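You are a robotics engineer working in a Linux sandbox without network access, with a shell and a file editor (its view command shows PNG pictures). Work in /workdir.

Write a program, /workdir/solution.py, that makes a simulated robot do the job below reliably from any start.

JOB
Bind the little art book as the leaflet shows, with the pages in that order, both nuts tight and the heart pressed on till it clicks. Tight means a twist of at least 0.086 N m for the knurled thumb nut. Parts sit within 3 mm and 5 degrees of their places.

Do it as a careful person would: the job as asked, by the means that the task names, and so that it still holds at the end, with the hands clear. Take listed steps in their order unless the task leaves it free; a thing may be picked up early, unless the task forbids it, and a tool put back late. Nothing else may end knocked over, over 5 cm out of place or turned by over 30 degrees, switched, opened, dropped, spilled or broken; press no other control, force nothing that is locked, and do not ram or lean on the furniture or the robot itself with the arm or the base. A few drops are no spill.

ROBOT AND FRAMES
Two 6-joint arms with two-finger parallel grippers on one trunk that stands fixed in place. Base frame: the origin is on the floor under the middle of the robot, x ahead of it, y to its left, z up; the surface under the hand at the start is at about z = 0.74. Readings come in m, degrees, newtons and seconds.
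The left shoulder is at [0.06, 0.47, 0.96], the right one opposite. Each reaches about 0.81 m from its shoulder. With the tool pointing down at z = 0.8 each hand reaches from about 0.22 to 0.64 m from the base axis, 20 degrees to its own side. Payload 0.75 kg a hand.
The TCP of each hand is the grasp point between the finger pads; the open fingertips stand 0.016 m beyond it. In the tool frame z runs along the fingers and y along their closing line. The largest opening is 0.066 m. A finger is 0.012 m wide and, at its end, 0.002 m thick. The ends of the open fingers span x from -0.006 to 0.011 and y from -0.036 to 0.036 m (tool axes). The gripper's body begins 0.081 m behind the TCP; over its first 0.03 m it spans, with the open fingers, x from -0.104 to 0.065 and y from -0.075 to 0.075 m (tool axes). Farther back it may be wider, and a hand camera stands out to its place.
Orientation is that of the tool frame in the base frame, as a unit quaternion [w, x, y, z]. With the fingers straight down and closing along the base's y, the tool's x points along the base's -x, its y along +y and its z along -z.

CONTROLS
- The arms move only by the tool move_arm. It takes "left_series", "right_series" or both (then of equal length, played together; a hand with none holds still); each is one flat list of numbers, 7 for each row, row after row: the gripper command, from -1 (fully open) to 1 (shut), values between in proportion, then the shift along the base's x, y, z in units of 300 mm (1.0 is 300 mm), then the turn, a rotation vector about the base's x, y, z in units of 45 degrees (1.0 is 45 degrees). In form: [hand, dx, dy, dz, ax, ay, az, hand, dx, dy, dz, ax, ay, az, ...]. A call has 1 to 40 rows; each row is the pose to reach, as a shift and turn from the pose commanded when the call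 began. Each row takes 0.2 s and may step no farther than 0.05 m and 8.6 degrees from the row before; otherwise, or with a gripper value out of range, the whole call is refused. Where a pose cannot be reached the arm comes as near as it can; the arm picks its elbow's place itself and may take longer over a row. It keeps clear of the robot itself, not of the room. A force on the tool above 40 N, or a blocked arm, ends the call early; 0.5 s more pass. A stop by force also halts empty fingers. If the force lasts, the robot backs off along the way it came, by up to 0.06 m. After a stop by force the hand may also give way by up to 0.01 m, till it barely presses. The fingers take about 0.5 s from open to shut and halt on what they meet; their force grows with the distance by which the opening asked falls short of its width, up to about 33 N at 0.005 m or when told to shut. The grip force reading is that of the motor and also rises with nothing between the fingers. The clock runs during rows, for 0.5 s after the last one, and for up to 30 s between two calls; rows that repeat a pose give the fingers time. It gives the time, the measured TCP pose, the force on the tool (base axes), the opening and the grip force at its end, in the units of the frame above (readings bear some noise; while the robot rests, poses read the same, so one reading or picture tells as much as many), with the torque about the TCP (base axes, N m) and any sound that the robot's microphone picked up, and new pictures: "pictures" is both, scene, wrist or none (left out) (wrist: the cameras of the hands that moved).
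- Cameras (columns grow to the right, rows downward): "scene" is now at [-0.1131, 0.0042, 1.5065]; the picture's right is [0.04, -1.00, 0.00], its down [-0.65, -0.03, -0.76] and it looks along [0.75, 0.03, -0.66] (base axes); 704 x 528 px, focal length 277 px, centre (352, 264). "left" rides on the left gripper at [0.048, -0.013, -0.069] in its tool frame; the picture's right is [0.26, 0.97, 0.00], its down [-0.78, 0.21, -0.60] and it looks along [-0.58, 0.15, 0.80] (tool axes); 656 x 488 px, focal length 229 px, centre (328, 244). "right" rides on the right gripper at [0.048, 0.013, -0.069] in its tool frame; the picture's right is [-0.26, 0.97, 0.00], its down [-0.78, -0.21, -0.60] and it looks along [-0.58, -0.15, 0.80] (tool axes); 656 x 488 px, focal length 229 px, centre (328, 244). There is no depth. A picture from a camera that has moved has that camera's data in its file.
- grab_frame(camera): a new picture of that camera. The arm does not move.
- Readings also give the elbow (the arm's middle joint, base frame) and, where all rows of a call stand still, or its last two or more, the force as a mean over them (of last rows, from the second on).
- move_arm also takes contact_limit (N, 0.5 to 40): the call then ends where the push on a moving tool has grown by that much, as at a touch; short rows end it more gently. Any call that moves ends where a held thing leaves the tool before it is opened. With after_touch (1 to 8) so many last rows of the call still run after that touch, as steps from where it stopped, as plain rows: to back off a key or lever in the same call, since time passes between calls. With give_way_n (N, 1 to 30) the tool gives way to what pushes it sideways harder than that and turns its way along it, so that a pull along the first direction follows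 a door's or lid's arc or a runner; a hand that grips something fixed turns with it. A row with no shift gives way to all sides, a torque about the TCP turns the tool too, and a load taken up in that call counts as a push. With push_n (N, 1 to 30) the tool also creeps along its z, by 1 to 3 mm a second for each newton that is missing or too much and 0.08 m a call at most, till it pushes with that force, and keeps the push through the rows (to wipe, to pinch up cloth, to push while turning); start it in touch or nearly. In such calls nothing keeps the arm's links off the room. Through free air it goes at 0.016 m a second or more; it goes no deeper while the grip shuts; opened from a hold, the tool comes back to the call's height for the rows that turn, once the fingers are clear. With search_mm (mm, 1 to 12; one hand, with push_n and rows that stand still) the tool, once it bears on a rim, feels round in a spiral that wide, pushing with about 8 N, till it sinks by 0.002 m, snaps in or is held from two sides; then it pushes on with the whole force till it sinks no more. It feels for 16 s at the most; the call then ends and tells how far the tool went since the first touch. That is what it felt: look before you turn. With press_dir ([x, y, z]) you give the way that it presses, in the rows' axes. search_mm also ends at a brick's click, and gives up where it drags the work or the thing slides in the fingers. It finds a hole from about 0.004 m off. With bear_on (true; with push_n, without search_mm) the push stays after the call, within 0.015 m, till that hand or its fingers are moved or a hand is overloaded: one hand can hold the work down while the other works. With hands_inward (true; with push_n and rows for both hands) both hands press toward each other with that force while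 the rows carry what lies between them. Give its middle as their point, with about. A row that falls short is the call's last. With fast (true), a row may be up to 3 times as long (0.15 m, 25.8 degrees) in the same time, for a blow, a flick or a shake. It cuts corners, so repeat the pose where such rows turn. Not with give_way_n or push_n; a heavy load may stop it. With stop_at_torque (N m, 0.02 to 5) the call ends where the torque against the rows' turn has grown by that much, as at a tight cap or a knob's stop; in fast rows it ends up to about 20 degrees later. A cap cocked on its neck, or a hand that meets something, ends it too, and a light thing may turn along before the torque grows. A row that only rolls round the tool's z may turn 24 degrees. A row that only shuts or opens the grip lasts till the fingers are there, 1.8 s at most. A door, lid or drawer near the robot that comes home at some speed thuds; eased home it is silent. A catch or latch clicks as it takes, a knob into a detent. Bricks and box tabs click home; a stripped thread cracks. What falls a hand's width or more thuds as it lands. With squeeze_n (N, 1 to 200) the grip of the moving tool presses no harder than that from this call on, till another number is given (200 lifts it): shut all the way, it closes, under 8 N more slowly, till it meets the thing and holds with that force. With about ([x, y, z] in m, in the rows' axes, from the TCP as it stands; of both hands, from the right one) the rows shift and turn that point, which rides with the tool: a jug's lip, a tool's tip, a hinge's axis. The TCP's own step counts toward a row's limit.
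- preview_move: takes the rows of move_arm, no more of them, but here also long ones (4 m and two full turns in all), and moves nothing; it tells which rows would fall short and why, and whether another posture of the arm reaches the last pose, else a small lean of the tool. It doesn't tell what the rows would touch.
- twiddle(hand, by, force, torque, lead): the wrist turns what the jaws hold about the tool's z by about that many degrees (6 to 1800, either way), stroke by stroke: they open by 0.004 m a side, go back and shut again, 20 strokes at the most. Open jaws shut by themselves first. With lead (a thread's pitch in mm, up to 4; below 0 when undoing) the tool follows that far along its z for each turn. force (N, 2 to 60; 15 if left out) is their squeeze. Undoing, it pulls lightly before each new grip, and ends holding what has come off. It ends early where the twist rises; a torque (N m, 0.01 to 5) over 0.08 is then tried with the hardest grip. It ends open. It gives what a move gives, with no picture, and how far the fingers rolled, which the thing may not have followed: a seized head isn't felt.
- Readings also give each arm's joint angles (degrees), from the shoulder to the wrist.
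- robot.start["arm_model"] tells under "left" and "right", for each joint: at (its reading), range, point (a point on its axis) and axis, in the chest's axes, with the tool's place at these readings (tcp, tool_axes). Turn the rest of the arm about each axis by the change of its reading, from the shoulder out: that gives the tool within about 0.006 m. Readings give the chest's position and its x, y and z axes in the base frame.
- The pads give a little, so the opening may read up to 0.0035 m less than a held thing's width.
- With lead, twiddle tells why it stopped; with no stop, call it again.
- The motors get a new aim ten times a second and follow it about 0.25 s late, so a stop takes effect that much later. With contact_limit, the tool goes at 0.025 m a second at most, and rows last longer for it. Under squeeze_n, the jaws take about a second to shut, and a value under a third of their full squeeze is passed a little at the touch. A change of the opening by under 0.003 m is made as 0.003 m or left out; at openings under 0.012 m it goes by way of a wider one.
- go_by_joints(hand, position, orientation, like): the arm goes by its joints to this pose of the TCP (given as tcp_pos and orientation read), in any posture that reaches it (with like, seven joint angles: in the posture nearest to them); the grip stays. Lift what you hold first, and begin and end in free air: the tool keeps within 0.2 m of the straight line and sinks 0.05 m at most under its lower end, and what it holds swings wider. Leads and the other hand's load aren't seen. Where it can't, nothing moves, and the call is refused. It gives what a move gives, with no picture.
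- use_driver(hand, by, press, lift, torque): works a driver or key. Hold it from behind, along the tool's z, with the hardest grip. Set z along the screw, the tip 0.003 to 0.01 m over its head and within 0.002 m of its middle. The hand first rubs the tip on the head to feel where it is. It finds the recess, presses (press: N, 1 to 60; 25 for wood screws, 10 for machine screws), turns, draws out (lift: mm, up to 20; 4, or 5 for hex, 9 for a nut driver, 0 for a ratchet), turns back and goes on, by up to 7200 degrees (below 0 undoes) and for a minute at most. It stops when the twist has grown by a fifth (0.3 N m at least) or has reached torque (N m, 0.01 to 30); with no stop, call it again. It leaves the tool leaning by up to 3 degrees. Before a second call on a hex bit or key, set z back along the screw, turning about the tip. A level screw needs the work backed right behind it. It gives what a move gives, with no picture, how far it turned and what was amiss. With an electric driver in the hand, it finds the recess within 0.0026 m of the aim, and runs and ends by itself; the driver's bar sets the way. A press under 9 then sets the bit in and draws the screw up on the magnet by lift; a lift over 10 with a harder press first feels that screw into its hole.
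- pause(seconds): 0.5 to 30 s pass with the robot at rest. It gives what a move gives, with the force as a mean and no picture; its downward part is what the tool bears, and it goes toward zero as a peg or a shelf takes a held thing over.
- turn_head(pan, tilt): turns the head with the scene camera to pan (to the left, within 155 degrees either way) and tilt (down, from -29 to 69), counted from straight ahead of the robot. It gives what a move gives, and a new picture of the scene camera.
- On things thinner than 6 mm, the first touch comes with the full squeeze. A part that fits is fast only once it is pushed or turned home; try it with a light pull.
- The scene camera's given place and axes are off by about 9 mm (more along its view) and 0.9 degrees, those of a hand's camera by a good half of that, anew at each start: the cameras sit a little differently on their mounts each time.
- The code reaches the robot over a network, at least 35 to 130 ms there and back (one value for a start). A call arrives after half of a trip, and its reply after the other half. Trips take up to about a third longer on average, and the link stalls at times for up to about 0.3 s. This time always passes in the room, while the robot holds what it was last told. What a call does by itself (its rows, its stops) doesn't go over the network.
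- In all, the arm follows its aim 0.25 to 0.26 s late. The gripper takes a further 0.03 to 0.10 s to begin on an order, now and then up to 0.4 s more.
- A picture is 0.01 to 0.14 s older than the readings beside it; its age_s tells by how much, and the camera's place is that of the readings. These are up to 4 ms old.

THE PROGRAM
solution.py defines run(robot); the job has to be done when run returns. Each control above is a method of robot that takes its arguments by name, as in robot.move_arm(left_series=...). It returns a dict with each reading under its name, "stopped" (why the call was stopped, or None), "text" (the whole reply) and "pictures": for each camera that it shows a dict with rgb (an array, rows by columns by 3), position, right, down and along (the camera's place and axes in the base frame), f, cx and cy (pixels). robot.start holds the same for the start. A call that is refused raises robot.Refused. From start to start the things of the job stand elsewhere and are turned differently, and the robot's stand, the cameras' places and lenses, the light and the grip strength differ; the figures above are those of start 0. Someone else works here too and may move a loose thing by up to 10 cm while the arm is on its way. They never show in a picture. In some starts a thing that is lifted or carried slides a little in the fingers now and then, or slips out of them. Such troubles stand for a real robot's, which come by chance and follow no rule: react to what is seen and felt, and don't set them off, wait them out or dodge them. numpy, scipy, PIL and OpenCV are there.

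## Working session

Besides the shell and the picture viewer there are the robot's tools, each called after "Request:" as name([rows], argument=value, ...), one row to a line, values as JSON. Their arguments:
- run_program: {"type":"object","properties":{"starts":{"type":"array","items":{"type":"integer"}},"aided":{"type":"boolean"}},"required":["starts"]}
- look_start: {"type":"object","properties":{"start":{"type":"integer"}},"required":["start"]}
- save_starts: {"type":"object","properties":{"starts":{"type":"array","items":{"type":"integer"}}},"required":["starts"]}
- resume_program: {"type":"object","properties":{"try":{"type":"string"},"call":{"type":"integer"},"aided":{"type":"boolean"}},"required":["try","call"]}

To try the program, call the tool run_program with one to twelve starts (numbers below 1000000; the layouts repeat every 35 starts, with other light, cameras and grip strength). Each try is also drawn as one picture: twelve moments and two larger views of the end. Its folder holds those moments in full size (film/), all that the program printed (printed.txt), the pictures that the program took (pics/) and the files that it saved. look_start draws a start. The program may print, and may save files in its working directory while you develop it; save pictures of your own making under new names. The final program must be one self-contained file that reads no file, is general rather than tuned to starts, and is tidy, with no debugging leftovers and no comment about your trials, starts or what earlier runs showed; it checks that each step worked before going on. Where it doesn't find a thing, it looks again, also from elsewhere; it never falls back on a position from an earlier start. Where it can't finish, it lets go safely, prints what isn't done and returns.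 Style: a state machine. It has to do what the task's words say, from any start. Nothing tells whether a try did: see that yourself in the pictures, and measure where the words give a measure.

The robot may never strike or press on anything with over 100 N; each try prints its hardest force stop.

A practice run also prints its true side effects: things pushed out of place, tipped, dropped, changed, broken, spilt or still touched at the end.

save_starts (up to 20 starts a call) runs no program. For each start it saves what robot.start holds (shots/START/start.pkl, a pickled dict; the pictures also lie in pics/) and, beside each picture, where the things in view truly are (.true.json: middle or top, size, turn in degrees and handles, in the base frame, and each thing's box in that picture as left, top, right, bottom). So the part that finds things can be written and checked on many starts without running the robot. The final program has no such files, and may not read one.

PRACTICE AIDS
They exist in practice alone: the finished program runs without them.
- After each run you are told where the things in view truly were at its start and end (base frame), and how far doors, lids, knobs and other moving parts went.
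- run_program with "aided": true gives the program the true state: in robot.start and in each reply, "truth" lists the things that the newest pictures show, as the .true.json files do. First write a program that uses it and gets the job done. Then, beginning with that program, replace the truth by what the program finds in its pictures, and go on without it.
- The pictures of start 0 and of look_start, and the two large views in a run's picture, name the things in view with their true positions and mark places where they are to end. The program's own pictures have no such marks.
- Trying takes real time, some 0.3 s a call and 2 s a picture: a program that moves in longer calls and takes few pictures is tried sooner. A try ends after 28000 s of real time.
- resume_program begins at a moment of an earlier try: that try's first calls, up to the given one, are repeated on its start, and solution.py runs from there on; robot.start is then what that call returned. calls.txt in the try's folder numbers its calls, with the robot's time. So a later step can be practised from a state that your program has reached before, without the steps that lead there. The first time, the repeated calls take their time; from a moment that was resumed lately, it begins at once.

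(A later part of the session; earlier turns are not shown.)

```bash
cd /workdir && cat src/c_vision.py src/d_room.py
```

```text
# ---------------------------------------------------------------------------------------------
# Seeing
# ---------------------------------------------------------------------------------------------

# Two convex pieces of a finger in the tool's frame (mm), y counted outward from its pad.
FINGER_PIECES = (
    [[-3, 0, 16.3], [9.8, 0, 16.3], [8.2, 6, 11.2], [-23, 6, -54.5], [5.5, 4, -34.5], [24, 28, -53.5], [-35, 24, -71]],
    [[-11, 5.5, 0], [27, 20, -48], [28.5, 26, -47.5], [29, 8, -50.5], [26.5, 26, -54], [-9, 6, -66], [18, 27, -68.5],
     [-12, 5, -80], [-38, 40, -98.5]])


def likeness(colours, names):
    """For colours relative to the mat: the odds that they show one of these entries of the palette.
    White and dark parts differ from the mat in brightness alone; for them it is a measure that
    rises by about 1 at their edge, in light and shade alike."""
    if names == ("white",):
        return np.log(np.clip(colours.min(-1), 0.55, 2.5)) / 0.9
    if names == ("dark",):
        greyness = np.clip(1.6 - 5 * np.ptp(colours, axis=-1) / (colours.max(-1) + 0.15), 0, 1)
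        return greyness * np.log(1.15 / np.clip(colours.max(-1), 0.3, 1.15)) / 0.45 - 0.3

    def traits(rgb):
        red, green, blue = np.moveaxis(np.log(np.asarray(rgb, np.float32) + 0.15), -1, 0)
        return red - green, blue - green, (red + green + blue) / 3

    seen, odds = traits(colours), {}
    for entry, (*rgb, spread) in PALETTE.items():
        misses = [(a - b) / s for a, b, s in zip(seen, traits(rgb), (0.12, 0.12, spread))]
        odds[entry] = (1 + sum(miss**2 for miss in misses) / 6) ** -4
    return sum(odds[entry] for entry in odds if entry.split()[-1] in names) / (sum(odds.values()) + 0.002)


# How far off a guess at a pose may be, along and about the part's axes.
AT_REST = np.array([15 * MM, 15 * MM, 0.3 * MM, 0.002, 0.002, 0.2])
ANYHOW = np.array([10 * MM, 10 * MM, 4 * MM, 0.06, 0.06, 0.2])


class Head:
    """The scene camera; its flaws are a shift and a turn."""

    spread = np.r_[[30 * MM] * 3, [3 * DEG] * 3]

    def __init__(self):
        self.flaws = np.zeros(6)

    @staticmethod
    def camera_at(given, flaws):
        return moved(given, flaws)


class View:
    """A picture, with the head or arm that took it."""

    def __init__(self, picture, bearer):
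        self.bearer, self.rgb = bearer, np.ascontiguousarray(picture["rgb"], np.uint8)
        self.focal, self.centre = picture["f"], np.array([picture["cx"], picture["cy"]]) - 0.5
        self.stance = camera_given(picture)
        if isinstance(bearer, Arm):
            self.stance, self.opening = bearer.ideal_joints(self.stance @ inverse(bearer.mount)), bearer.opening
        self.mask_fingers()

    def mask_fingers(self):
        self.clear = np.ones(self.rgb.shape[:2], np.uint8)
        if isinstance(self.bearer, Arm):
            mount = inverse(self.bearer.camera_in_tool())
            for piece, side in itertools.product(FINGER_PIECES, (1, -1)):
                self.hide(apply(mount, (np.array(piece) * MM + [0, self.opening / 2, 0]) * [1, side, 1]), 5)

    @property
    def camera(self):
        return self.bearer.camera_at(self.stance, self.bearer.flaws)

    def pixels(self, points):
        """Project points that are given in the camera's frame."""
        return self.focal * points[..., :2] / np.maximum(points[..., 2:], 4 * MM) + self.centre

    def hide(self, corners, margin):
        """Mask a convex body, given by its corners in the camera's frame."""
        hull = cv2.convexHull(np.round(self.pixels(corners)).astype(np.int32))
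        cv2.fillConvexPoly(self.clear, hull, 0)
        cv2.polylines(self.clear, [hull], True, 0, 2 * margin)

    def shows(self, points):
        """The share of some points in the room that are in clear sight."""
        seen = apply(inverse(self.camera), points)
        grid = np.clip(self.pixels(seen), -99, 9999).astype(np.float32)[None]
        return np.mean(cv2.remap(self.clear, grid, None, cv2.INTER_NEAREST)[0] * (seen[:, 2] > 20 * MM))

    def sample(self, pixels):
        """Colours relative to the mat at a grid of pixels, and whether these are in clear sight."""
        grid = np.clip(pixels, -99, 9999).astype(np.float32)
        colours = cv2.remap(self.rgb, grid, None, cv2.INTER_CUBIC, borderMode=cv2.BORDER_REPLICATE)
        return colours / self.bearer.grey, cv2.remap(self.clear, grid, None, cv2.INTER_NEAREST) > 0


def mat_grey(views):
    """The colour of the mat in the pictures of one camera: the commonest grey on the table."""
    grid = np.stack(np.meshgrid(np.arange(0.3, 0.66, 0.004), np.arange(-0.3, 0.55, 0.004), MAT_TOP), -1)[:, :, 0]
    greys = []
    for view in views:
        view.bearer.grey = np.ones(3, np.float32)
        colours, clear = view.sample(view.pixels(apply(inverse(view.camera), grid)))
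        top = colours.max(-1)
        greys.append(colours[clear & (top - colours.min(-1) < 0.22 * top) & (top > 65) & (top < 165)])
    return np.median(np.concatenate(greys), axis=0)


@dataclass
class Edges:
    """Points of a part, and for each a line in a picture on which it has been seen."""
    view: View
    points: np.ndarray
    pixels: np.ndarray
    normals: np.ndarray
    weights: np.ndarray
    expected: int

    def misses(self, seen):
        """The weighted misses in pixels, for the part at that pose in the camera's frame."""
        return ((self.view.pixels(apply(seen, self.points)) - self.pixels) * self.normals).sum(1) * self.weights


def find_edges(view, part, pose, reach):
    """Search for a part's outline within reach pixels of where that pose puts it."""
    seen = inverse(view.camera) @ pose
    outline, tangents, depth = part.shape.contour(inverse(seen)[:3, 3])
    points = apply(seen, outline)
    pixels = view.pixels(points)
    along = view.pixels(apply(seen, outline + 0.1 * MM * tangents)) - pixels
    normals = np.c_[-along[:, 1], along[:, 0]] / (np.linalg.norm(along, axis=1, keepdims=True) + 1e-9)
    blur = max(1.2, reach / 5)
    step = blur / 3
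    offsets = step * np.arange(-int(reach / step) - 7, int(reach / step) + 8)
    colours, clear = view.sample(pixels[:, None] + offsets[:, None] * normals[:, None])
    leaving = -7.5 * gaussian_filter1d(likeness(colours, part.colours), 3, axis=1, order=1)
    contrast = np.linalg.norm(gaussian_filter1d(colours, 1.2, axis=1, order=1), axis=2)
    clear = cv2.erode(clear.astype(np.uint8), np.ones((1, 9), np.uint8))
    score = np.maximum(leaving, 0) * contrast * clear
    rows, best = np.arange(len(points)), 7 + (score * np.exp(-(offsets / reach) ** 2 / 2))[:, 7:-7].argmax(1)
    before, peak, after = (score[rows, best + k] for k in (-1, 0, 1))
    found = (leaving[rows, best] > 0.35) & (np.minimum(before, after) > 0) & (peak > np.maximum(before, after))
    offset = offsets[best] + step * (after - before) / np.maximum(2 * (2 * peak - before - after), 1e-9)
    # Where a side face shows beside the top face, the edge is less sure.
    flank = ((view.pixels(points - depth * seen[:3, 2]) - pixels) * normals).sum(1)
    weights = 1 / np.hypot(blur / 4, 0.6 * np.maximum(flank, 0))
    in_sight = (clear[:, len(offsets) // 2] > 0) & (points[:, 2] > 20 * MM)
    found &= points[:, 2] > 20 * MM
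    return Edges(view, outline[found], (pixels + offset[:, None] * normals)[found], normals[found],
                 weights[found], in_sight.sum())


def adjust(misses, start, spread, rounds):
    """Robust least squares; spread tells how far the values may be from zero."""
    values = np.array(start, float)
    for _ in range(rounds):
        miss = misses(values)
        slopes = np.array([misses(values + 1e-5 * unit) - miss for unit in np.eye(len(values))]).T / 1e-5
        step = np.zeros(len(values))
        for scale in (4.0, 2.0, 2.0):
            trust = 1 / (1 + ((miss + slopes @ step) / scale) ** 2)
            covariance = np.linalg.inv((slopes.T * trust) @ slopes + np.diag(np.asarray(spread) ** -2.0))
            step = -covariance @ (slopes.T @ (trust * miss) + values / np.square(spread))
        values += step
    return values


def slid(pose, step):
    """A pose after a shift (step[:2]) and a turn (step[2]) in its own plane."""
    return pose @ level(step[0], step[1], 0, step[2])


def calibrate(views, parts, reaches):
    """Fit the flaws of the arms and cameras, and the poses of parts at rest, to all the pictures."""
    bearers = list(dict.fromkeys(view.bearer for view in views))
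    cuts = np.cumsum([len(bearer.flaws) for bearer in bearers])
    spread = np.concatenate([bearer.spread for bearer in bearers] + [[20 * MM, 20 * MM, 0.2]] * len(parts))
    for reach in reaches:
        found = {view: [(k, edges) for k, part in enumerate(parts)
                        for edges in [find_edges(view, part, part.pose, reach)] if len(edges.points) > 8]
                 for view in views}
        cameras = {}

        def unpack(values):
            *flaws, steps = np.split(values, cuts)
            return dict(zip(bearers, flaws)), [slid(p.pose, step) for p, step in zip(parts, steps.reshape(-1, 3))]

        def misses(values):
            flaws, poses = unpack(values)
            result = []
            for view, sightings in found.items():
                key = view, flaws[view.bearer].tobytes()
                if key not in cameras:
                    cameras[key] = inverse(view.bearer.camera_at(view.stance, flaws[view.bearer]))
                result += [edges.misses(cameras[key] @ poses[k]) for k, edges in sightings]
            return np.concatenate(result)

        start = np.concatenate([bearer.flaws for bearer in bearers] + [np.zeros(3 * len(parts))])
        values = adjust(misses, start, spread, rounds=1)
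        miss = misses(values)
        flaws, poses = unpack(values)
        for bearer in bearers:
            bearer.flaws = flaws[bearer]
        for part, pose in zip(parts, poses):
            part.pose = pose
        for view in views:
            view.mask_fingers()
    return miss


class Plan:
    """A level patch of the table seen from straight above, pieced together from several views."""

    def __init__(self, views, low, high, z, cell):
        self.low, self.z, self.cell = np.array(low[:2]), z, cell
        xs, ys = (np.arange(a, b, cell) for a, b in zip(low[:2], high[:2]))
        self.grid = np.stack(np.meshgrid(xs, ys, z), -1)[:, :, 0]
        total, weight = np.zeros(self.grid.shape, np.float32), np.zeros(self.grid.shape[:2], np.float32)
        for view in views:
            camera = view.camera
            points = apply(inverse(camera), self.grid)
            colours, clear = view.sample(view.pixels(points))
            distances = np.linalg.norm(points, axis=2)
            share = clear * (points[..., 2] > 20 * MM) * ((camera[2, 3] - z) / distances**2 / 5) ** 4
            total, weight = total + colours * share[..., None], weight + share
        self.known = weight > 1e-5
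        self.colours = (total / np.maximum(weight, 1e-9)[..., None]).astype(np.float32)

    def stamp(self, shape, yaw, radius):
        """The top face of a shape, turned by yaw about its middle, as a picture."""
        picture = np.zeros((2 * radius + 1, 2 * radius + 1), np.uint8)
        outlines = [((outline - shape.middle[:2]) @ turn("z", yaw)[:2, :2].T / self.cell + radius) * 16
                    for outline in shape.outlines]
        return cv2.fillPoly(picture, [np.round(outline).astype(np.int32) for outline in outlines], 1, shift=4)

    def within(self, shape, pose, margin):
        """The cells that lie in the box round a shape."""
        local = apply(inverse(pose), self.grid) - shape.middle
        return (abs(local[..., :2]) < shape.size / 2 + margin).all(-1)

    def spot(self, part, count, taken):
        """The best places for a part, outside the cells that are taken: where its colour is
        inside its outline and not round it."""
        shape, known = part.shape, (self.known & ~taken).astype(np.float32)
        like = likeness(self.colours, part.colours).astype(np.float32) * known
        band = max(2, round(5 * MM / self.cell))
        radius = int(np.linalg.norm(shape.size) / 2 / self.cell) + band + 1
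        disc = cv2.getStructuringElement(cv2.MORPH_ELLIPSE, (2 * band + 1,) * 2)
        best, best_yaw = np.full(like.shape, -1.0), np.zeros(like.shape)
        for yaw in np.arange(0, 2 * np.pi / shape.symmetry, max(6 * DEG, 3 / radius)):
            face = self.stamp(shape, yaw, radius)
            means, sight = [], 1.0
            for zone, enough in (face - cv2.erode(face, disc, iterations=2), 0.75), (cv2.dilate(face, disc) - face, 0.5):
                kernel = (zone / zone.sum()).astype(np.float32)
                alike, seen = (cv2.filter2D(a, -1, kernel, borderType=cv2.BORDER_CONSTANT) for a in (like, known))
                means.append(alike / np.maximum(seen, 0.05))
                sight = sight * np.minimum(seen / enough, 1) ** 2
            score = (means[0] - means[1]) * sight
            best, best_yaw = np.maximum(best, score), np.where(score > best, yaw, best_yaw)
        places = []
        for _ in range(count):
            cell = np.unravel_index(best.argmax(), best.shape)
            pose = level(*self.grid[cell], best_yaw[cell]) @ shift(*-shape.middle)
            places.append((best[cell], pose))
            best[self.within(shape, pose, 0.4 * shape.size)] = -1
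        return places


def fit(views, part, guess, spread, reaches=(8, 4, 2)):
    """Refine a part's pose; spread tells how far off the guess may be, along and about the part's
    axes. Also gives the number of edge points that agree, and their share of those in sight."""
    cameras, step = [inverse(view.camera) for view in views], np.zeros(6)
    for reach in reaches:
        found = [find_edges(view, part, guess @ nudge(step), reach) for view in views]

        def misses(trial):
            pose = guess @ nudge(trial)
            return np.concatenate([edges.misses(camera @ pose) for edges, camera in zip(found, cameras)])

        step = adjust(misses, step, spread, rounds=2)
    agreeing = np.sum(abs(misses(step)) < 2.5)
    return guess @ nudge(step), agreeing, agreeing / max(1, sum(edges.expected for edges in found))


def marks_seen(views, part, pose):
    """How well a part's marks show at that pose, as a multiple of what is needed."""
    if part.on_posts and part.shape in (PAGE, SPACER):
        return 1.5 + np.cos(yaw_of(pose) - yaw_of(part.pose))  # The posts fill its holes.
    points, names, needed = MARKS[part.shape]
    samples = [view.sample(view.pixels(apply(inverse(view.camera) @ pose, points))[None]) for view in views]
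    colours = np.concatenate([colours[clear] for colours, clear in samples])
    return likeness(colours, names).mean() / needed if len(colours) else 0.0


def right_way_round(views, part, pose):
    """A board's outline fits in two ways; its marks tell which is the true one."""
    turned = pose @ shift(*part.shape.middle) @ turn("z", np.pi) @ shift(*-part.shape.middle)
    two_ways = part.shape in (PAGE, FRONT_COVER, BACK_COVER) or part.on_posts
    return turned if two_ways and marks_seen(views, part, turned) > marks_seen(views, part, pose) else pose


def examine(views, part, guess):
    """The pose of a part that lies near a guess, or None if the pictures do not show it there."""
    middle = apply(guess, part.shape.middle)
    views = sorted((view for view in views if view.shows(middle[None])),
                   key=lambda view: np.linalg.norm(view.camera[:3, 3] - middle))[:6]
    if not views:
        return None
    free = np.array([1, 1, 1, 1, 1, 1e-3 if part.shape is NUT else 1])
    pose = right_way_round(views, part, fit(views, part, guess, AT_REST * free, (14, 8, 5))[0])
    pose, count, share = fit(views, part, pose, ANYHOW * free, (6, 4, 2, 2))
    log("   examine", part.name, len(views), count, share, marks_seen(views, part, pose), pose[:3, 3] * 1000, Rotation.from_matrix(pose[:3, :3]).as_euler("xyz") / DEG)  #DEV
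    sure = count >= 12 and share > 0.4 and marks_seen(views, part, pose) > 1
    return pose if sure and pose[2, 3] > TABLE_TOP else None
# ---------------------------------------------------------------------------------------------
# Room to move
# ---------------------------------------------------------------------------------------------

STAND_FRONT, STAND_TOP = 0.168, 0.83
BODY = np.array([[x, y, z] for z in (-75, -110, -160, -220) for x in np.linspace(-110, 70, 16)
                 for y in np.linspace(-80, 80, 15) if z == -75 or abs(y) == 80 or x in (-110, 70)]) * MM


@functools.lru_cache
def hand_points(opening, fineness=8):
    lines = [np.linspace(a, b, fineness) for piece in FINGER_PIECES for a, b in itertools.combinations(piece, 2)]
    finger = np.concatenate(lines) * MM + [0, opening / 2, 0]
    return np.concatenate([finger, finger * [1, -1, 1], BODY])


def keeps_off_stand(arm, tool, opening):
    """The robot will not bring a hand, as it reckons it, close to its own stand."""
    if tool[0, 3] > 0.4:
        return True
    x, _, z = apply(arm.chain(arm.joints_for(tool))[-1], hand_points(opening)).T
    return not np.any((x < STAND_FRONT + 15 * MM) & (z < STAND_TOP + 15 * MM))


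class Relief:
    """The heights of what is on the table, as a grid."""

    cell, low = 1.5 * MM, np.array([0.0, -0.7])

    def __init__(self, other=None):
        self.heights = np.full((700, 1100), TABLE_TOP, np.float32) if other is None else other.heights.copy()

    def cells(self, points):
        return np.clip(np.round((points[..., :2] - self.low) / self.cell), 0, [699, 1099]).astype(np.int32)

    def add(self, corners, margin, z=None):
        """Enter a convex body with a margin round it; it is as high as its highest corner."""
        hull = cv2.convexHull(self.cells(np.asarray(corners))[:, ::-1].copy())
        mask = cv2.fillConvexPoly(np.zeros(self.heights.shape, np.uint8), hull, 1)
        cv2.polylines(mask, [hull], True, 1, max(1, round(2 * margin / self.cell)))
        np.maximum(self.heights, np.max(corners, axis=0)[2] if z is None else z, out=self.heights, where=mask > 0)

    def clearance(self, points):
        rows, columns = self.cells(points).T
        return (points[:, 2] - self.heights[rows, columns]).min()
```

```bash
cd /workdir && cat src/e_work.py
```

```text
# ---------------------------------------------------------------------------------------------
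# The table, and getting about there
# ---------------------------------------------------------------------------------------------

# Hand poses for the first pictures: yaw, lean and the camera's height over the table.
SURVEY_LOOKS = ((90, -25, 0.15), (60, -10, 0.2), (0, -15, 0.16), (-50, 15, 0.2), (-90, 20, 0.17), (0, 15, 0.19),
                (100, 0, 0.17))


class Workshop:
    """What the robot knows of the table, and how it moves and looks about there."""

    def __init__(self, robot):
        self.robot, self.head = robot, Head()
        self.arms = [Arm(robot, side) for side in ("left", "right")]
        self.pages = [Part(colour + " page", PAGE, (colour,)) for colour in PAGE_ORDER]
        self.spacers = [Part("spacer", SPACER, ("white",)) for _ in self.pages]
        self.front = Part("front cover", FRONT_COVER, ("dark",))
        self.back = Part("back cover", BACK_COVER, ("dark",))
        self.nuts = [Part("nut", NUT, ("brass", "umber", "yellow", "white")) for _ in POSTS]
        self.heart = Part("heart", HEART, ("crimson", "pink"))
        self.parts = [*self.pages, *self.spacers, self.back, self.front, *self.nuts, self.heart]
        self.seats = {self.back: np.eye(4)}
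        self.arm = self.carried = self.held = self.site = None
        self.furniture = Relief()
        self.furniture.add([[0, -1, 0], [STAND_FRONT, -1, 0], [STAND_FRONT, 1, 0], [0, 1, 0]], 0, STAND_TOP)

    # The book: its parts have their seats in the back cover's frame

    @property
    def loose(self):
        return [part for part in self.parts if part not in self.seats]

    @property
    def top(self):
        """The uppermost board of the book."""
        return [part for part in self.seats if part.shape not in (NUT, HEART)][-1]

    @property
    def stack_top(self):
        """The frame between the posts on top of the boards that are bound so far."""
        return self.back.pose @ shift(z=self.seats[self.top][2, 3])

    @property
    def tips(self):
        """The frame between the tips of the posts."""
        return self.back.pose @ shift(z=POST_HEIGHT)

    def place_book(self, pose):
        """Note that the book stands under that frame between its posts."""
        self.site = level(*pose[:2, 3], MAT_TOP + BACK_COVER.thickness, yaw_of(pose))
        for part, seat in self.seats.items():
            part.pose = self.site @ seat

    def bind(self, part, seat):
        """Note that a part has become one with the book; seat is its pose on top of the stack."""
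        self.seats[part] = shift(z=self.seats[self.top][2, 3]) @ seat
        part.pose, part.lost, part.on_posts = self.back.pose @ self.seats[part], False, part.shape in BOARDS

    def settle(self, part, pose):
        """Note where a part has been seen. The tilt of a small one hardly shows, but on bare mat it has none."""
        part.pose, part.lost = pose, False
        if part in self.seats and part is not self.back:
            self.place_book(levelled(pose) @ inverse(self.seats[part]))
        elif part.shape in (NUT, HEART) and self.on_bare_mat(part):
            half = shift(z=part.shape.thickness / 2)
            part.pose = levelled(pose @ inverse(half)) @ half

    def on_bare_mat(self, part):
        points = apply(levelled(part.pose), part.underside())
        inside = (abs(apply(inverse(self.mat), points)[:, :2]) < self.mat_size / 2 + 5 * MM).all()
        return inside and abs(points[0, 2] - MAT_TOP) < 3 * MM and self.furniture.clearance(points) > -3 * MM

    # Room

    def relief(self, without=()):
        relief = Relief(self.furniture)
        for part in self.parts:
            if part.pose is not None and part is not self.carried and part not in without:
                for corners in part.corners(), *(ORNAMENTS if part.shape is PAGE else ()):
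                    relief.add(apply(part.pose, corners), 1.5 * MM)
                for tip in apply(self.tips, POSTS) if part is self.back else ():
                    relief.add([tip], 7 * MM)
        return relief

    def in_the_way(self, part, pose, site):
        """Whether a part at that pose would be under the book or too near it for the fingers."""
        local = apply(inverse(site) @ pose, part.underside()) - BACK_COVER.middle
        return part is not self.back and bool((abs(local[:, :2]) < BACK_COVER.size / 2 + 16 * MM).all(1).any())

    def room(self, arm, tool, relief):
        """The gap under the hand and its load at a pose; negative also where the arm cannot go."""
        opening = max(arm.opening, FULL_OPENING * (1 - arm.grip) / 2)
        if arm.spare(tool) < -4 * MM or not keeps_off_stand(arm, tool, opening):
            return -1.0
        points = hand_points(opening)
        if self.carried:
            points = np.concatenate([points, apply(self.held, self.carried.underside())])
        return relief.clearance(apply(tool, points))

    def take(self, arm):
        """Make an arm the working one; the other gets out of its way."""
        if self.arm not in (None, arm):
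            self.park()
        self.arm = arm
        if not arm.aim_known:
            arm.take_aim()
        return arm

    def travel(self, goal, margin=18 * MM):
        """Go up, across and down to a pose, no higher than the way needs."""
        arm, relief, here = self.arm, self.relief(), self.arm.tool
        first, last = (min(margin, self.room(arm, pose, relief) - 3 * MM) for pose in (here, goal))
        if last < -10 * MM:
            raise Setback("there is no room for the hand")
        for rise, inward in sorted(itertools.product(np.arange(0, 0.3, 0.01), (0, 0.05, 0.1)), key=sum):
            height = min(here[2, 3], goal[2, 3]) + rise
            up, over = (arm.drawn_in(shift(-inward, 0, max(0, height - pose[2, 3])) @ pose) for pose in (here, goal))
            legs = (up, over, margin, 30), (here, up, first, 8), (over, goal, last, 8)
            if all(self.room(arm, pose, relief) > least
                   for start, end, least, count in legs for pose in arm.line(start, end, np.linspace(0, 1, count))):
                break
        else:
            raise Setback("there is no free way for the hand")
        route = [end for start, end in ((here, up), (up, over), (over, goal)) if abs(gap(start, end)).max() > 1e-4]
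        arm.glide(*route, speed=0.15 if self.carried else 0.22)

    def park(self):
        self.travel(shift(0.3, 0.5 * self.arm.sign, 1.03) @ pointing(0))
        self.arm = None

    def best_arm(self, point):
        """The arm that stands upright over a point with most reach to spare."""
        return max(self.arms, key=lambda arm: arm.spare(shift(*point) @ pointing(0)) + 0.03 * (arm is self.arm))

    # Pictures

    def snap(self):
        return View(self.robot.grab_frame(camera=self.arm.side)["pictures"][self.arm.side], self.arm)

    def vantage(self, target, yaw, lean, height, relief):
        """A pose that has the target in the clear part of the picture, drawn in till it is free and
        in reach. Returns how far it had to be drawn in, and the pose."""
        arm, tool = self.arm, pointing(yaw, lean)
        sight = tool[:3, :3] @ [-0.25, 0, 1]
        tool[:3, 3] = target + sight / sight[2] * height - tool[:3, :3] @ arm.mount[:3, 3]
        start = shift(max(0, 0.27 - tool[0, 3])) @ tool
        way = np.array([0.32, 0.3 * arm.sign, tool[2, 3] + 0.08]) - start[:3, 3]
        for share in np.linspace(0, 1, 30):
            pose = shift(*share * way) @ start
            if arm.spare(pose) > 3 * MM and self.room(arm, pose, relief) > 20 * MM:
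                return distance(pose, tool), pose
        return np.inf, None

    def look_at(self, target, yaw, lean, height, leeway=25 * MM):
        """A list with one picture of the target, or an empty one if there is no pose for it. Where
        the hand cannot stand as asked, within some leeway, it looks outward from its shoulder."""
        relief, bearing = self.relief(), np.arctan2(*(target - self.arm.shoulder)[1::-1])
        options = []
        for stance in (yaw, lean), (bearing, 0.0), (bearing, 15 * DEG), (bearing, 30 * DEG):
            options.append(self.vantage(target, *stance, height, relief))
            if options[-1][0] < leeway:
                break
        _, pose = min(options, key=lambda option: option[0])
        if pose is None:
            return []
        self.travel(pose)
        return [self.snap()]

    def close_views(self, target, tool):
        """Two pictures of a point, taken with the open hand turned about as in that pose."""
        yaw, lean = np.arctan2(-tool[0, 1], tool[1, 1]), np.clip(-np.arcsin(tool[2, 0]), -45 * DEG, 10 * DEG)
        self.arm.set_opening(FULL_OPENING)
        return [view for side, height in ((1, 0.15), (-1, 0.135))
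                for view in self.look_at(target + side * 25 * MM * tool[:3, 1], yaw, lean, height)]

    def look_round(self, centre, inner, outer):
        """Pictures of that part of the table that lies between two distances from a point."""
        offsets = [offset for offset in lattice(range(-490, 500, 140), range(-770, 780, 140), [0])
                   if inner <= np.linalg.norm(offset) < outer]
        targets = [np.r_[(centre + offset)[:2], MAT_TOP] for offset in offsets]
        targets = [target for target in targets if (abs(apply(inverse(self.mat), target)[:2]) < self.mat_size / 2 + 0.1).all()]
        views = []
        for arm in sorted(self.arms, key=lambda arm: arm is not self.arm):
            own = [target for target in targets if (target[1] > 0) == (arm.sign > 0)]
            for target, yaw in zip(own, itertools.cycle((70, 0, 35))):
                self.take(arm).set_opening(FULL_OPENING)
                views += self.look_at(target, arm.sign * yaw * DEG, -10 * DEG, 0.19, leeway=0.05)
        return views

    # Finding things

    def known(self, part):
        """The other parts whose places are known and do not depend on this one's."""
        return [other for other in self.parts if not (other is part or other.lost or other is self.carried)
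                and not (part in self.seats and other in self.seats)]

    def occupied(self, part, pose):
        """Whether at that pose the part would run through, or lie under, another one."""
        points = apply(pose, part.underside() * [1, 1, 0.3])
        for other in self.known(part):
            local = apply(inverse(other.pose), points) - other.shape.middle
            if np.mean((abs(local[:, :2]) < other.shape.size / 2).all(1) & (local[:, 2] < 1 * MM)) > 0.15:
                return True
        return False

    def search(self, parts, views, low, high, z=MAT_TOP + 10 * MM, piled=False):
        """Look for lost parts with their tops at about a height, in pictures of a patch of the table:
        on its free parts, or also piled on things of another colour."""
        plan = Plan(views, low, high, z, 2 * MM)
        rows, columns = np.moveaxis(self.furniture.cells(plan.grid), -1, 0)
        for kind in dict.fromkeys((part.shape, part.colours) for part in parts):
            wanted = [part for part in parts if (part.shape, part.colours) == kind]
            taken = (self.furniture.heights[rows, columns] > 0.77) | (plan.grid[..., 0] < 0.19)
            for other in self.known(wanted[0]):
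                if not piled or other.colours == wanted[0].colours:
                    taken |= plan.within(other.shape, other.pose, 1 * MM)
            for score, guess in plan.spot(wanted[0], len(wanted) + 8, taken):
                pose = examine(views, wanted[0], guess) if score > 0.2 else None
                if pose is not None and not self.occupied(wanted[0], pose):
                    self.settle(wanted.pop(0), pose)
                    if not wanted:
                        break

    def review(self, first, views, centre, radius):
        """Check all that should lie near a point, and search there for what is lost; one part goes first."""
        parts = sorted([self.top, *self.loose], key=lambda part: part is not first)
        for part in parts:
            if not part.lost and np.linalg.norm((part.middle - centre)[:2]) < radius:
                pose = examine(views, part, part.pose)
                part.lost = pose is None
                if pose is not None:
                    self.settle(part, pose)
        patch = np.maximum(centre[:2] - radius - 0.08, (0.15, -0.6)), np.minimum(centre[:2] + radius + 0.08, (0.9, 0.8))
        stack = 0.0 if self.back.pose is None else self.seats[self.top][2, 3]
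        for rise, piled in (0, False), (0, True), (stack, True), (stack + 10 * MM, True):
            lost = [part for part in parts if part.lost]
            if lost:
                self.search(lost, views, *patch, MAT_TOP + 8 * MM + rise, piled)

    def survey(self):
        """Find the pages, calibrate both arms on them, and find everything else."""
        for arm in self.arms:
            self.take(arm)
        self.park()
        scene = View(self.robot.turn_head(pan=8, tilt=50)["pictures"]["scene"], self.head)
        self.head.grey = mat_grey([scene])
        plan = Plan([scene], (0.2, -0.45), (0.8, 0.75), RAIL_TOP + PAGE.thickness, 3 * MM)
        for page in self.pages:
            self.settle(page, plan.spot(page, 1, ~plan.known)[0][1])
        low, high = np.min([page.middle for page in self.pages], 0), np.max([page.middle for page in self.pages], 0)
        views = self.first_pictures(low, high)
        calibrate([scene] + views, self.pages, (60, 60, 40, 30, 20, 12, 6))
        for page in self.pages:
            page.pose = right_way_round(views, page, page.pose)
        self.enter_leaflet(scene)
        patch = low[:2] - (0.12, 0.3), high[:2] + (0.17, 0.15)
        self.search(self.spacers, views, *patch)
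        boards = [part for part in self.pages + self.spacers if not part.lost]
        for part in boards:
            part.pose = level(*part.pose[:2, 3], RAIL_TOP + part.shape.thickness, yaw_of(part.pose))
        miss = calibrate([scene] + views, boards, (4, 3, 2, 2))
        log("calibrated", len(views), len(miss), np.median(abs(miss)))  #DEV
        self.enter_mat(boards)
        self.search([self.back], views + [scene], *patch, MAT_TOP + BACK_COVER.thickness)
        self.search([self.front, *self.nuts, self.heart], views + [scene], *patch)

    def first_pictures(self, low, high):
        """Pictures of the pages and their surroundings from many sides, taken from a safe height."""
        bare, self.furniture = self.furniture, Relief(self.furniture)
        for x, z in (0, 0.81), (high[0] + 0.07, 1.05):
            self.furniture.add([[x, -1, 0], [1, -1, 0], [1, 1, 0], [x, 1, 0]], 0, z)
        views = []
        try:
            for arm in self.arms:
                nearest = sorted(self.pages, key=lambda page: np.linalg.norm(page.middle - arm.shoulder))
                targets = [page.middle for page in nearest[:4 if arm.sign > 0 else 3]]
                looks = list(zip(SURVEY_LOOKS + SURVEY_LOOKS[::-1], itertools.cycle(targets)))
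                y = low[1] + (0.175 if arm.sign > 0 else -0.1)
                looks += [((yaw, -15, 0.17), np.array([x, y, low[2]]))
                          for yaw, x in ((90, low[0]), (30, low[0] + 0.05), (90, high[0] - 0.03), (20, high[0] - 0.03))]
                self.take(arm)
                own = [view for (yaw, lean, height), target in looks
                       for view in self.look_at(target, arm.sign * yaw * DEG, lean * DEG, height, leeway=0.3)]
                arm.grey = mat_grey(own)
                views += own
        finally:
            self.furniture = bare
        return views

    def enter_leaflet(self, scene):
        """The leaflet is the white thing that leans back behind the mat."""
        far, middle = max(page.middle[0] for page in self.pages), np.mean([page.middle[1] for page in self.pages])
        plan = Plan([scene], (far + 0.06, middle - 0.6), (far + 0.4, middle + 0.4), TABLE_TOP + 2 * MM, 3 * MM)
        darkest, brightest = plan.colours.min(-1), plan.colours.max(-1)
        white = cv2.morphologyEx(((darkest > 1.35) & (brightest < 1.3 * darkest)).astype(np.uint8),
                                 cv2.MORPH_CLOSE, np.ones((5, 5)))
        count, labels, stats, _ = cv2.connectedComponentsWithStats(white)
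        for label in range(1, count):
            if stats[label, cv2.CC_STAT_AREA] > 1000:
                for step in range(8):
                    self.furniture.add(plan.grid[labels == label] + [0.02 * step, 0, 0], 6 * MM, 0.78 + 0.036 * step)

    def enter_mat(self, boards):
        """The mat reaches a little farther than the boards on it, and these lie across pairs of rails."""
        yaw = np.angle(np.mean([np.exp(2j * (yaw_of(part.pose) + np.pi / 2)) for part in boards])) / 2 - np.pi / 2
        corners = apply(turn("z", -yaw), np.concatenate([apply(part.pose, part.corners()) for part in boards]))
        low, high = corners.min(0), corners.max(0)
        self.mat = turn("z", yaw) @ shift(*(low + high)[:2] / 2, MAT_TOP)
        self.mat_size = (high - low)[:2] + 10 * MM
        self.furniture.add(apply(self.mat, lattice((-1, 1), (-1, 1), [0]) * np.r_[self.mat_size, 0] / 2 / MM), 18 * MM)
        xs = np.sort(apply(inverse(self.mat), [part.middle for part in boards])[:, 0])
        self.tracks = [group.mean() for group in np.split(xs, np.flatnonzero(np.diff(xs) > 50 * MM) + 1)]
        for x, side in itertools.product(self.tracks, (-1, 1)):
            ends = [[x + side * 24 * MM, end * self.mat_size[1] / 2, RAIL_TOP - MAT_TOP] for end in (-1, 1)]
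            self.furniture.add(apply(self.mat, ends), 4.5 * MM)
```

```bash
cd /workdir && cat src/f_plan.py
```

```text
# ---------------------------------------------------------------------------------------------
# Planning
# ---------------------------------------------------------------------------------------------

RAKE_GAP = 6 * MM


@dataclass(eq=False)
class Hold:
    """A way to take a part: the tool's pose in the part's frame, the width between the pads, the
    opening before they close, and how far the fingertips overlap what they take. Only some holds
    are fit for the assembly itself. One without a width is a rake: the fingers stand behind the part."""
    tool: np.ndarray
    width: float
    opening: float
    depth: float
    cost: float
    assembles: bool = False


def pads_at(point, below, yaw, lean):
    """The tool with its pads round a point, reaching so far below it (mm, degrees)."""
    tool, lean = pointing(yaw * DEG, lean * DEG), lean * DEG
    beyond = (below * MM - PAD_WIDTH / 2 * abs(np.sin(lean))) / np.cos(lean)
    return shift(*np.multiply(point, MM) - tool[:3, :3] @ (FINGERTIP - [0, 0, beyond])) @ tool


@functools.lru_cache
def holds(shape):
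    """All the holds for lifting a shape. A slight lean away from the camera gives it the best view."""
    half, width, around = shape.thickness / 2 / MM, shape.size[1], range(0, 360, 15)
    if shape is BACK_COVER:
        return [Hold(pads_at((x, 0, 36), 12, yaw, lean), 4.5 * MM, 30 * MM, 4 * MM, abs(lean + 5) / 20, True)
                for x in (-36, 36) for yaw in around for lean in range(-45, 46, 15)]
    if shape is NUT:
        upright = [Hold(shift(z=FINGERTIP[2] - 8.5 * MM) @ pointing(yaw * DEG), 22 * MM, 34 * MM, 8.5 * MM, 0, True)
                   for yaw in around]
        return upright + [Hold(pads_at((0, 0, -half), half - 2, yaw, lean), 22 * MM, 34 * MM, 9 * MM, abs(lean) / 20)
                          for yaw in around for lean in (-40, -30, -15, 15, 30, 40)]
    if shape is HEART:
        result = []
        for yaw in 90, -90, 45, -45, 135, -135:
            closing, outline = turn("z", yaw * DEG)[:2, 1], shape.outlines[0]
            ends = outline[[np.argmin(outline @ closing), np.argmax(outline @ closing)]]
            width, across = np.ptp(ends @ closing), abs(yaw) == 90
            result += [Hold(pads_at((*ends.mean(0) / MM, -half), half - 2.5, yaw, lean), width, width + 12 * MM, 8 * MM,
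                            abs(lean) / 20 + (not across), across and abs(lean) <= 15) for lean in range(-45, 46, 5)]
        return result
    return [Hold(pads_at((0, shape.middle[1] / MM, -half), half + reach, yaw, lean), width, min(width + 10 * MM, FULL_OPENING),
                 shape.thickness + reach * MM, abs(lean - best) / 20 + extra, lean <= 10)
            for yaw in (0, 180) for lean in range(-45, 46, 5) for reach, best, extra in ((2, -20, 0), (0.7, 0, 3))]


@functools.lru_cache
def drags(shape, way):
    """The holds for dragging a board in one direction of its y axis. Spread fingers keep it straight.
    Shut ones at the middle of its edge, or a pinch on its stud, can lean any way and so reach farther."""
    edge, result = shape.middle[1] - way * shape.size[1] / 2, []
    slanted = [(yaw, lean) for yaw in range(0, 360, 15) for lean in range(25, 51, 5)]
    rakes = [(yaw, lean, FULL_OPENING) for yaw in (90, -90) for lean in range(-45, 46, 5)]
    for (yaw, lean, opening), reach in itertools.product(rakes + [(*slant, 0.0) for slant in slanted], (1.5, 0)):
        tool = pads_at((0, 0, -shape.thickness / MM), reach, yaw, lean)
        points = apply(tool, hand_points(opening, 60))
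        x, y, _ = max(points[points[:, 2] < 0], key=lambda point: way * point[1])
        result.append(Hold(shift(0 if opening else -x, edge - y - way * RAKE_GAP) @ tool, 0.0, opening,
                           shape.thickness + reach * MM, abs(lean) / 30 + 2 * (not opening) + 2 * (not reach)))
    for yaw, lean in slanted if shape is FRONT_COVER else ():
        tool = shift(*STUD[:2], -1 * MM) @ pointing(yaw * DEG, lean * DEG) @ shift(*-FINGERTIP - [PAD_WIDTH / 2, 0, 0])
        result.append(Hold(tool, 4 * MM, 18 * MM, STUD[2] + 1 * MM, lean / 30 + 0.5))
    return result


class Way(Enum):
    """How a move ends: in the book, set down somewhere, or dragged there."""
    BIND = auto()
    SET_DOWN = auto()
    DRAG = auto()


@dataclass
class Move:
    part: Part
    arm: Arm
    hold: Hold
    target: np.ndarray
    way: Way
    cost: float


def strain(arm, hold, pose, relief, fine=False):
    """What it costs an arm to hold a part so at that pose; infinite where it has no reach or no room.
    A nearly stretched arm is too coarse for fine work."""
    tool = pose @ hold.tool
    spare = arm.spare(tool) - 24 * MM * fine
    if spare < 6 * MM or arm.spare(shift(z=45 * MM) @ tool) < 0:
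        return np.inf
    if relief.clearance(apply(tool, hand_points(hold.opening))) < -1 * MM or not keeps_off_stand(arm, tool, hold.opening):
        return np.inf
    return max(0.0, 1 - spare / (50 * MM)) ** 2


class Planner:
    """Finds the arm, the hold and, if need be, the stop by which a part gets to one of its places."""

    def __init__(self, shop, part, without=()):
        self.shop, self.part, self.relief = shop, part, shop.relief(without=[part, *without])
        self.grips = [(arm, hold) for arm in shop.arms for hold in holds(part.shape)]
        self.starts = self.usable(self.grips, part.pose, shop.relief() if part.shape is BACK_COVER else self.relief)

    def usable(self, grips, pose, relief, fine=False):
        """The grips that work at a pose with their costs, the best first."""
        rated = [(hold.cost + strain(arm, hold, pose, relief, fine), arm, hold) for arm, hold in grips]
        return sorted((entry for entry in rated if entry[0] < np.inf), key=lambda entry: entry[0])

    def best(self, targets, way=Way.BIND):
        """The best move to one of the targets with one of the grips that work at the start."""
        best = None
        for cost, arm, hold in self.starts:
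            if best and best.cost < cost:
                break
            for target in targets if hold.assembles or way is not Way.BIND else ():
                roll = abs(wrap(yaw_of(target) - yaw_of(self.part.pose)))
                total = cost + strain(arm, hold, target, self.relief, way is Way.BIND) + 0.1 * roll
                if total < (best.cost if best else np.inf):
                    best = Move(self.part, arm, hold, target, way, total)
        return best

    def direct(self, places):
        """The move straight into the book. A small part that may lie askew is first laid flat somewhere."""
        return self.best(places) if self.part.shape not in (NUT, HEART) or self.shop.on_bare_mat(self.part) else None

    def stops(self, near):
        """Free places to lie on the rails or on the mat, those near a pose first."""
        shop, shape = self.shop, self.part.shape
        thin, half = shape in BOARDS, shop.mat_size / 2
        xs, ys = (np.arange(0.035 - end, end - 0.034, step) for end, step in zip(half, (0.01, 0.02)))
        spots = [(x, y, RAIL_TOP - MAT_TOP, 0.0) for x in shop.tracks for y in ys if thin]
        spots += [(x, y, 0.0, 0.3) for x in xs for y in ys]
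        spots.sort(key=lambda spot: spot[3] + distance(shop.mat @ shift(*spot[:3]), near))
        margins = [[x, y, 0] for x in (-15 * MM, 15 * MM) for y in (-15 * MM, 15 * MM)]
        footprint = np.concatenate([self.part.underside() + margin for margin in margins])
        for x, y, z, _ in spots:
            for yaw in range(0, 360, 360 if shape is NUT else 180 if z else 90 if thin else 45):
                pose = shop.mat @ level(x, y, z + shape.thickness, yaw * DEG) @ shift(*-shape.middle)
                if self.relief.clearance(apply(pose, footprint)) > -0.5 * MM and not shop.in_the_way(self.part, pose, shop.site):
                    yield pose

    def final_relief(self):
        relief = Relief(self.relief)
        relief.add(apply(self.shop.site @ shift(z=POST_HEIGHT), self.shop.back.corners()), 8 * MM)
        return relief

    def handy(self, pose, fine):
        """Whether the part could still be taken at a pose once the book has grown."""
        return any(strain(arm, hold, pose, self.final_relief) < np.inf for arm, hold in self.grips if hold.assembles >= fine)

    def awkward(self):
        """Whether the part had better be moved before the book is built."""
        part, shop = self.part, self.shop
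        return shop.in_the_way(part, part.pose, shop.site) or self.starts and not self.handy(part.pose, False)

    def aside(self, _):
        """The move that gets the part out of the way."""
        stops = (stop for stop in self.stops(self.part.pose) if self.handy(stop, True))
        return self.best(list(itertools.islice(stops, 60)), Way.SET_DOWN)

    def ends(self, places):
        """The grips that work at one of a part's places."""
        return list(dict.fromkeys((arm, hold) for place in places
                                  for _, arm, hold in self.usable(self.grips, place, self.relief, True) if hold.assembles))

    def by_stop(self, places):
        """The first of two moves that get the part to one of its places."""
        ends, moves = self.ends(places), []
        takers = {arm for _, arm, _ in self.starts}, {arm for arm, _ in ends}
        for stop in self.stops(places[0]) if all(takers) else ():
            if not all(any(distance(stop, shift(*arm.shoulder)) < 0.7 for arm in arms) for arms in takers):
                continue
            onward = self.usable(ends, stop, self.relief)
            move = onward and self.best([stop], Way.SET_DOWN)
            if move:
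                move.cost += onward[0][0] + 0.02 * len(moves)
                moves.append(move)
                if len(moves) == 12:
                    break
        return min(moves, key=lambda move: move.cost, default=None)

    def by_drag(self, places):
        """Drag a board toward where a hand can grip it, if possible the hand that binds it."""
        part, ends, moves = self.part, self.ends(places), []
        large = self.shop.relief(without=[part, *self.shop.nuts, self.shop.heart])
        for way in (1, -1) if part.shape in BOARDS else ():
            stops = [part.pose @ shift(y=way * length) for length in np.arange(10, 180, 10) * MM]
            stops = list(itertools.takewhile(lambda stop: large.clearance(apply(stop, part.underside())) > -2 * MM, stops))
            goals = [(cost + 2 * ((arm, hold) not in ends) + k / 15, k + 1) for k, stop in enumerate(stops)
                     for cost, arm, hold in self.usable(ends if self.starts else self.grips, stop, self.relief)]
            if not goals:
                continue
            onward, count = min(goals)
            grips = [(arm, hold) for arm in self.shop.arms for hold in drags(part.shape, way)]
            for cost, arm, hold in self.usable(grips, part.pose, self.relief):
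                for k, stop in enumerate(stops[:count if hold.opening else min(count, 5)]):
                    if strain(arm, hold, stop, self.relief) == np.inf:
                        break
                    moves.append(Move(part, arm, hold, stop, Way.DRAG, cost + onward + 2 * np.sqrt(count - k - 1)))
        return min(moves, key=lambda move: move.cost, default=None)


def choose_site(shop):
    """Where to build the book: on bare mat, with its spine to the rear like the pages', where the
    parts get most easily and a hand can stand upright over both posts."""
    small, half = [*shop.nuts, shop.heart], shop.mat_size / 2
    bare = shop.relief(without=[shop.back, *small])
    planners = [Planner(shop, part, [shop.back, *small]) for part in (*shop.pages, *shop.spacers, shop.front)]
    footprint = np.concatenate([shop.back.underside() + [x, 0, 1.5 * MM] for x in (-8 * MM, 8 * MM)])
    sites = [shop.mat @ shift(x, y, BACK_COVER.thickness) @ shift(*-BACK_COVER.middle)
             for x in np.arange(-half[0], half[0], 0.012) for y in np.arange(0.035 - half[1], half[1] - 0.035, 0.015)]

    def cost(site):
        if bare.clearance(apply(site, footprint)) < 0:
            return np.inf
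        spare = max(min(arm.spare(shift(*tip) @ pointing(0)) for tip in apply(site @ shift(z=POST_HEIGHT), POSTS))
                    for arm in shop.arms)
        if spare < 33 * MM:
            return np.inf
        moves = [planner.best([site @ shift(z=7 * MM) @ turn("z", yaw)
                               for yaw in np.arange(planner.part.shape.symmetry) * np.pi]) for planner in planners]
        return (sum(min(move.cost, 3) if move else 3 for move in moves) + 4 * max(0, 1 - spare / (100 * MM))
                + sum(2 * shop.in_the_way(part, part.pose, site) for part in small) + 2 * (site is not shop.back.pose))

    return min(sites + [shop.back.pose] * bool(abs(wrap(yaw_of(shop.back.pose) - yaw_of(shop.mat))) < 25 * DEG), key=cost)
```

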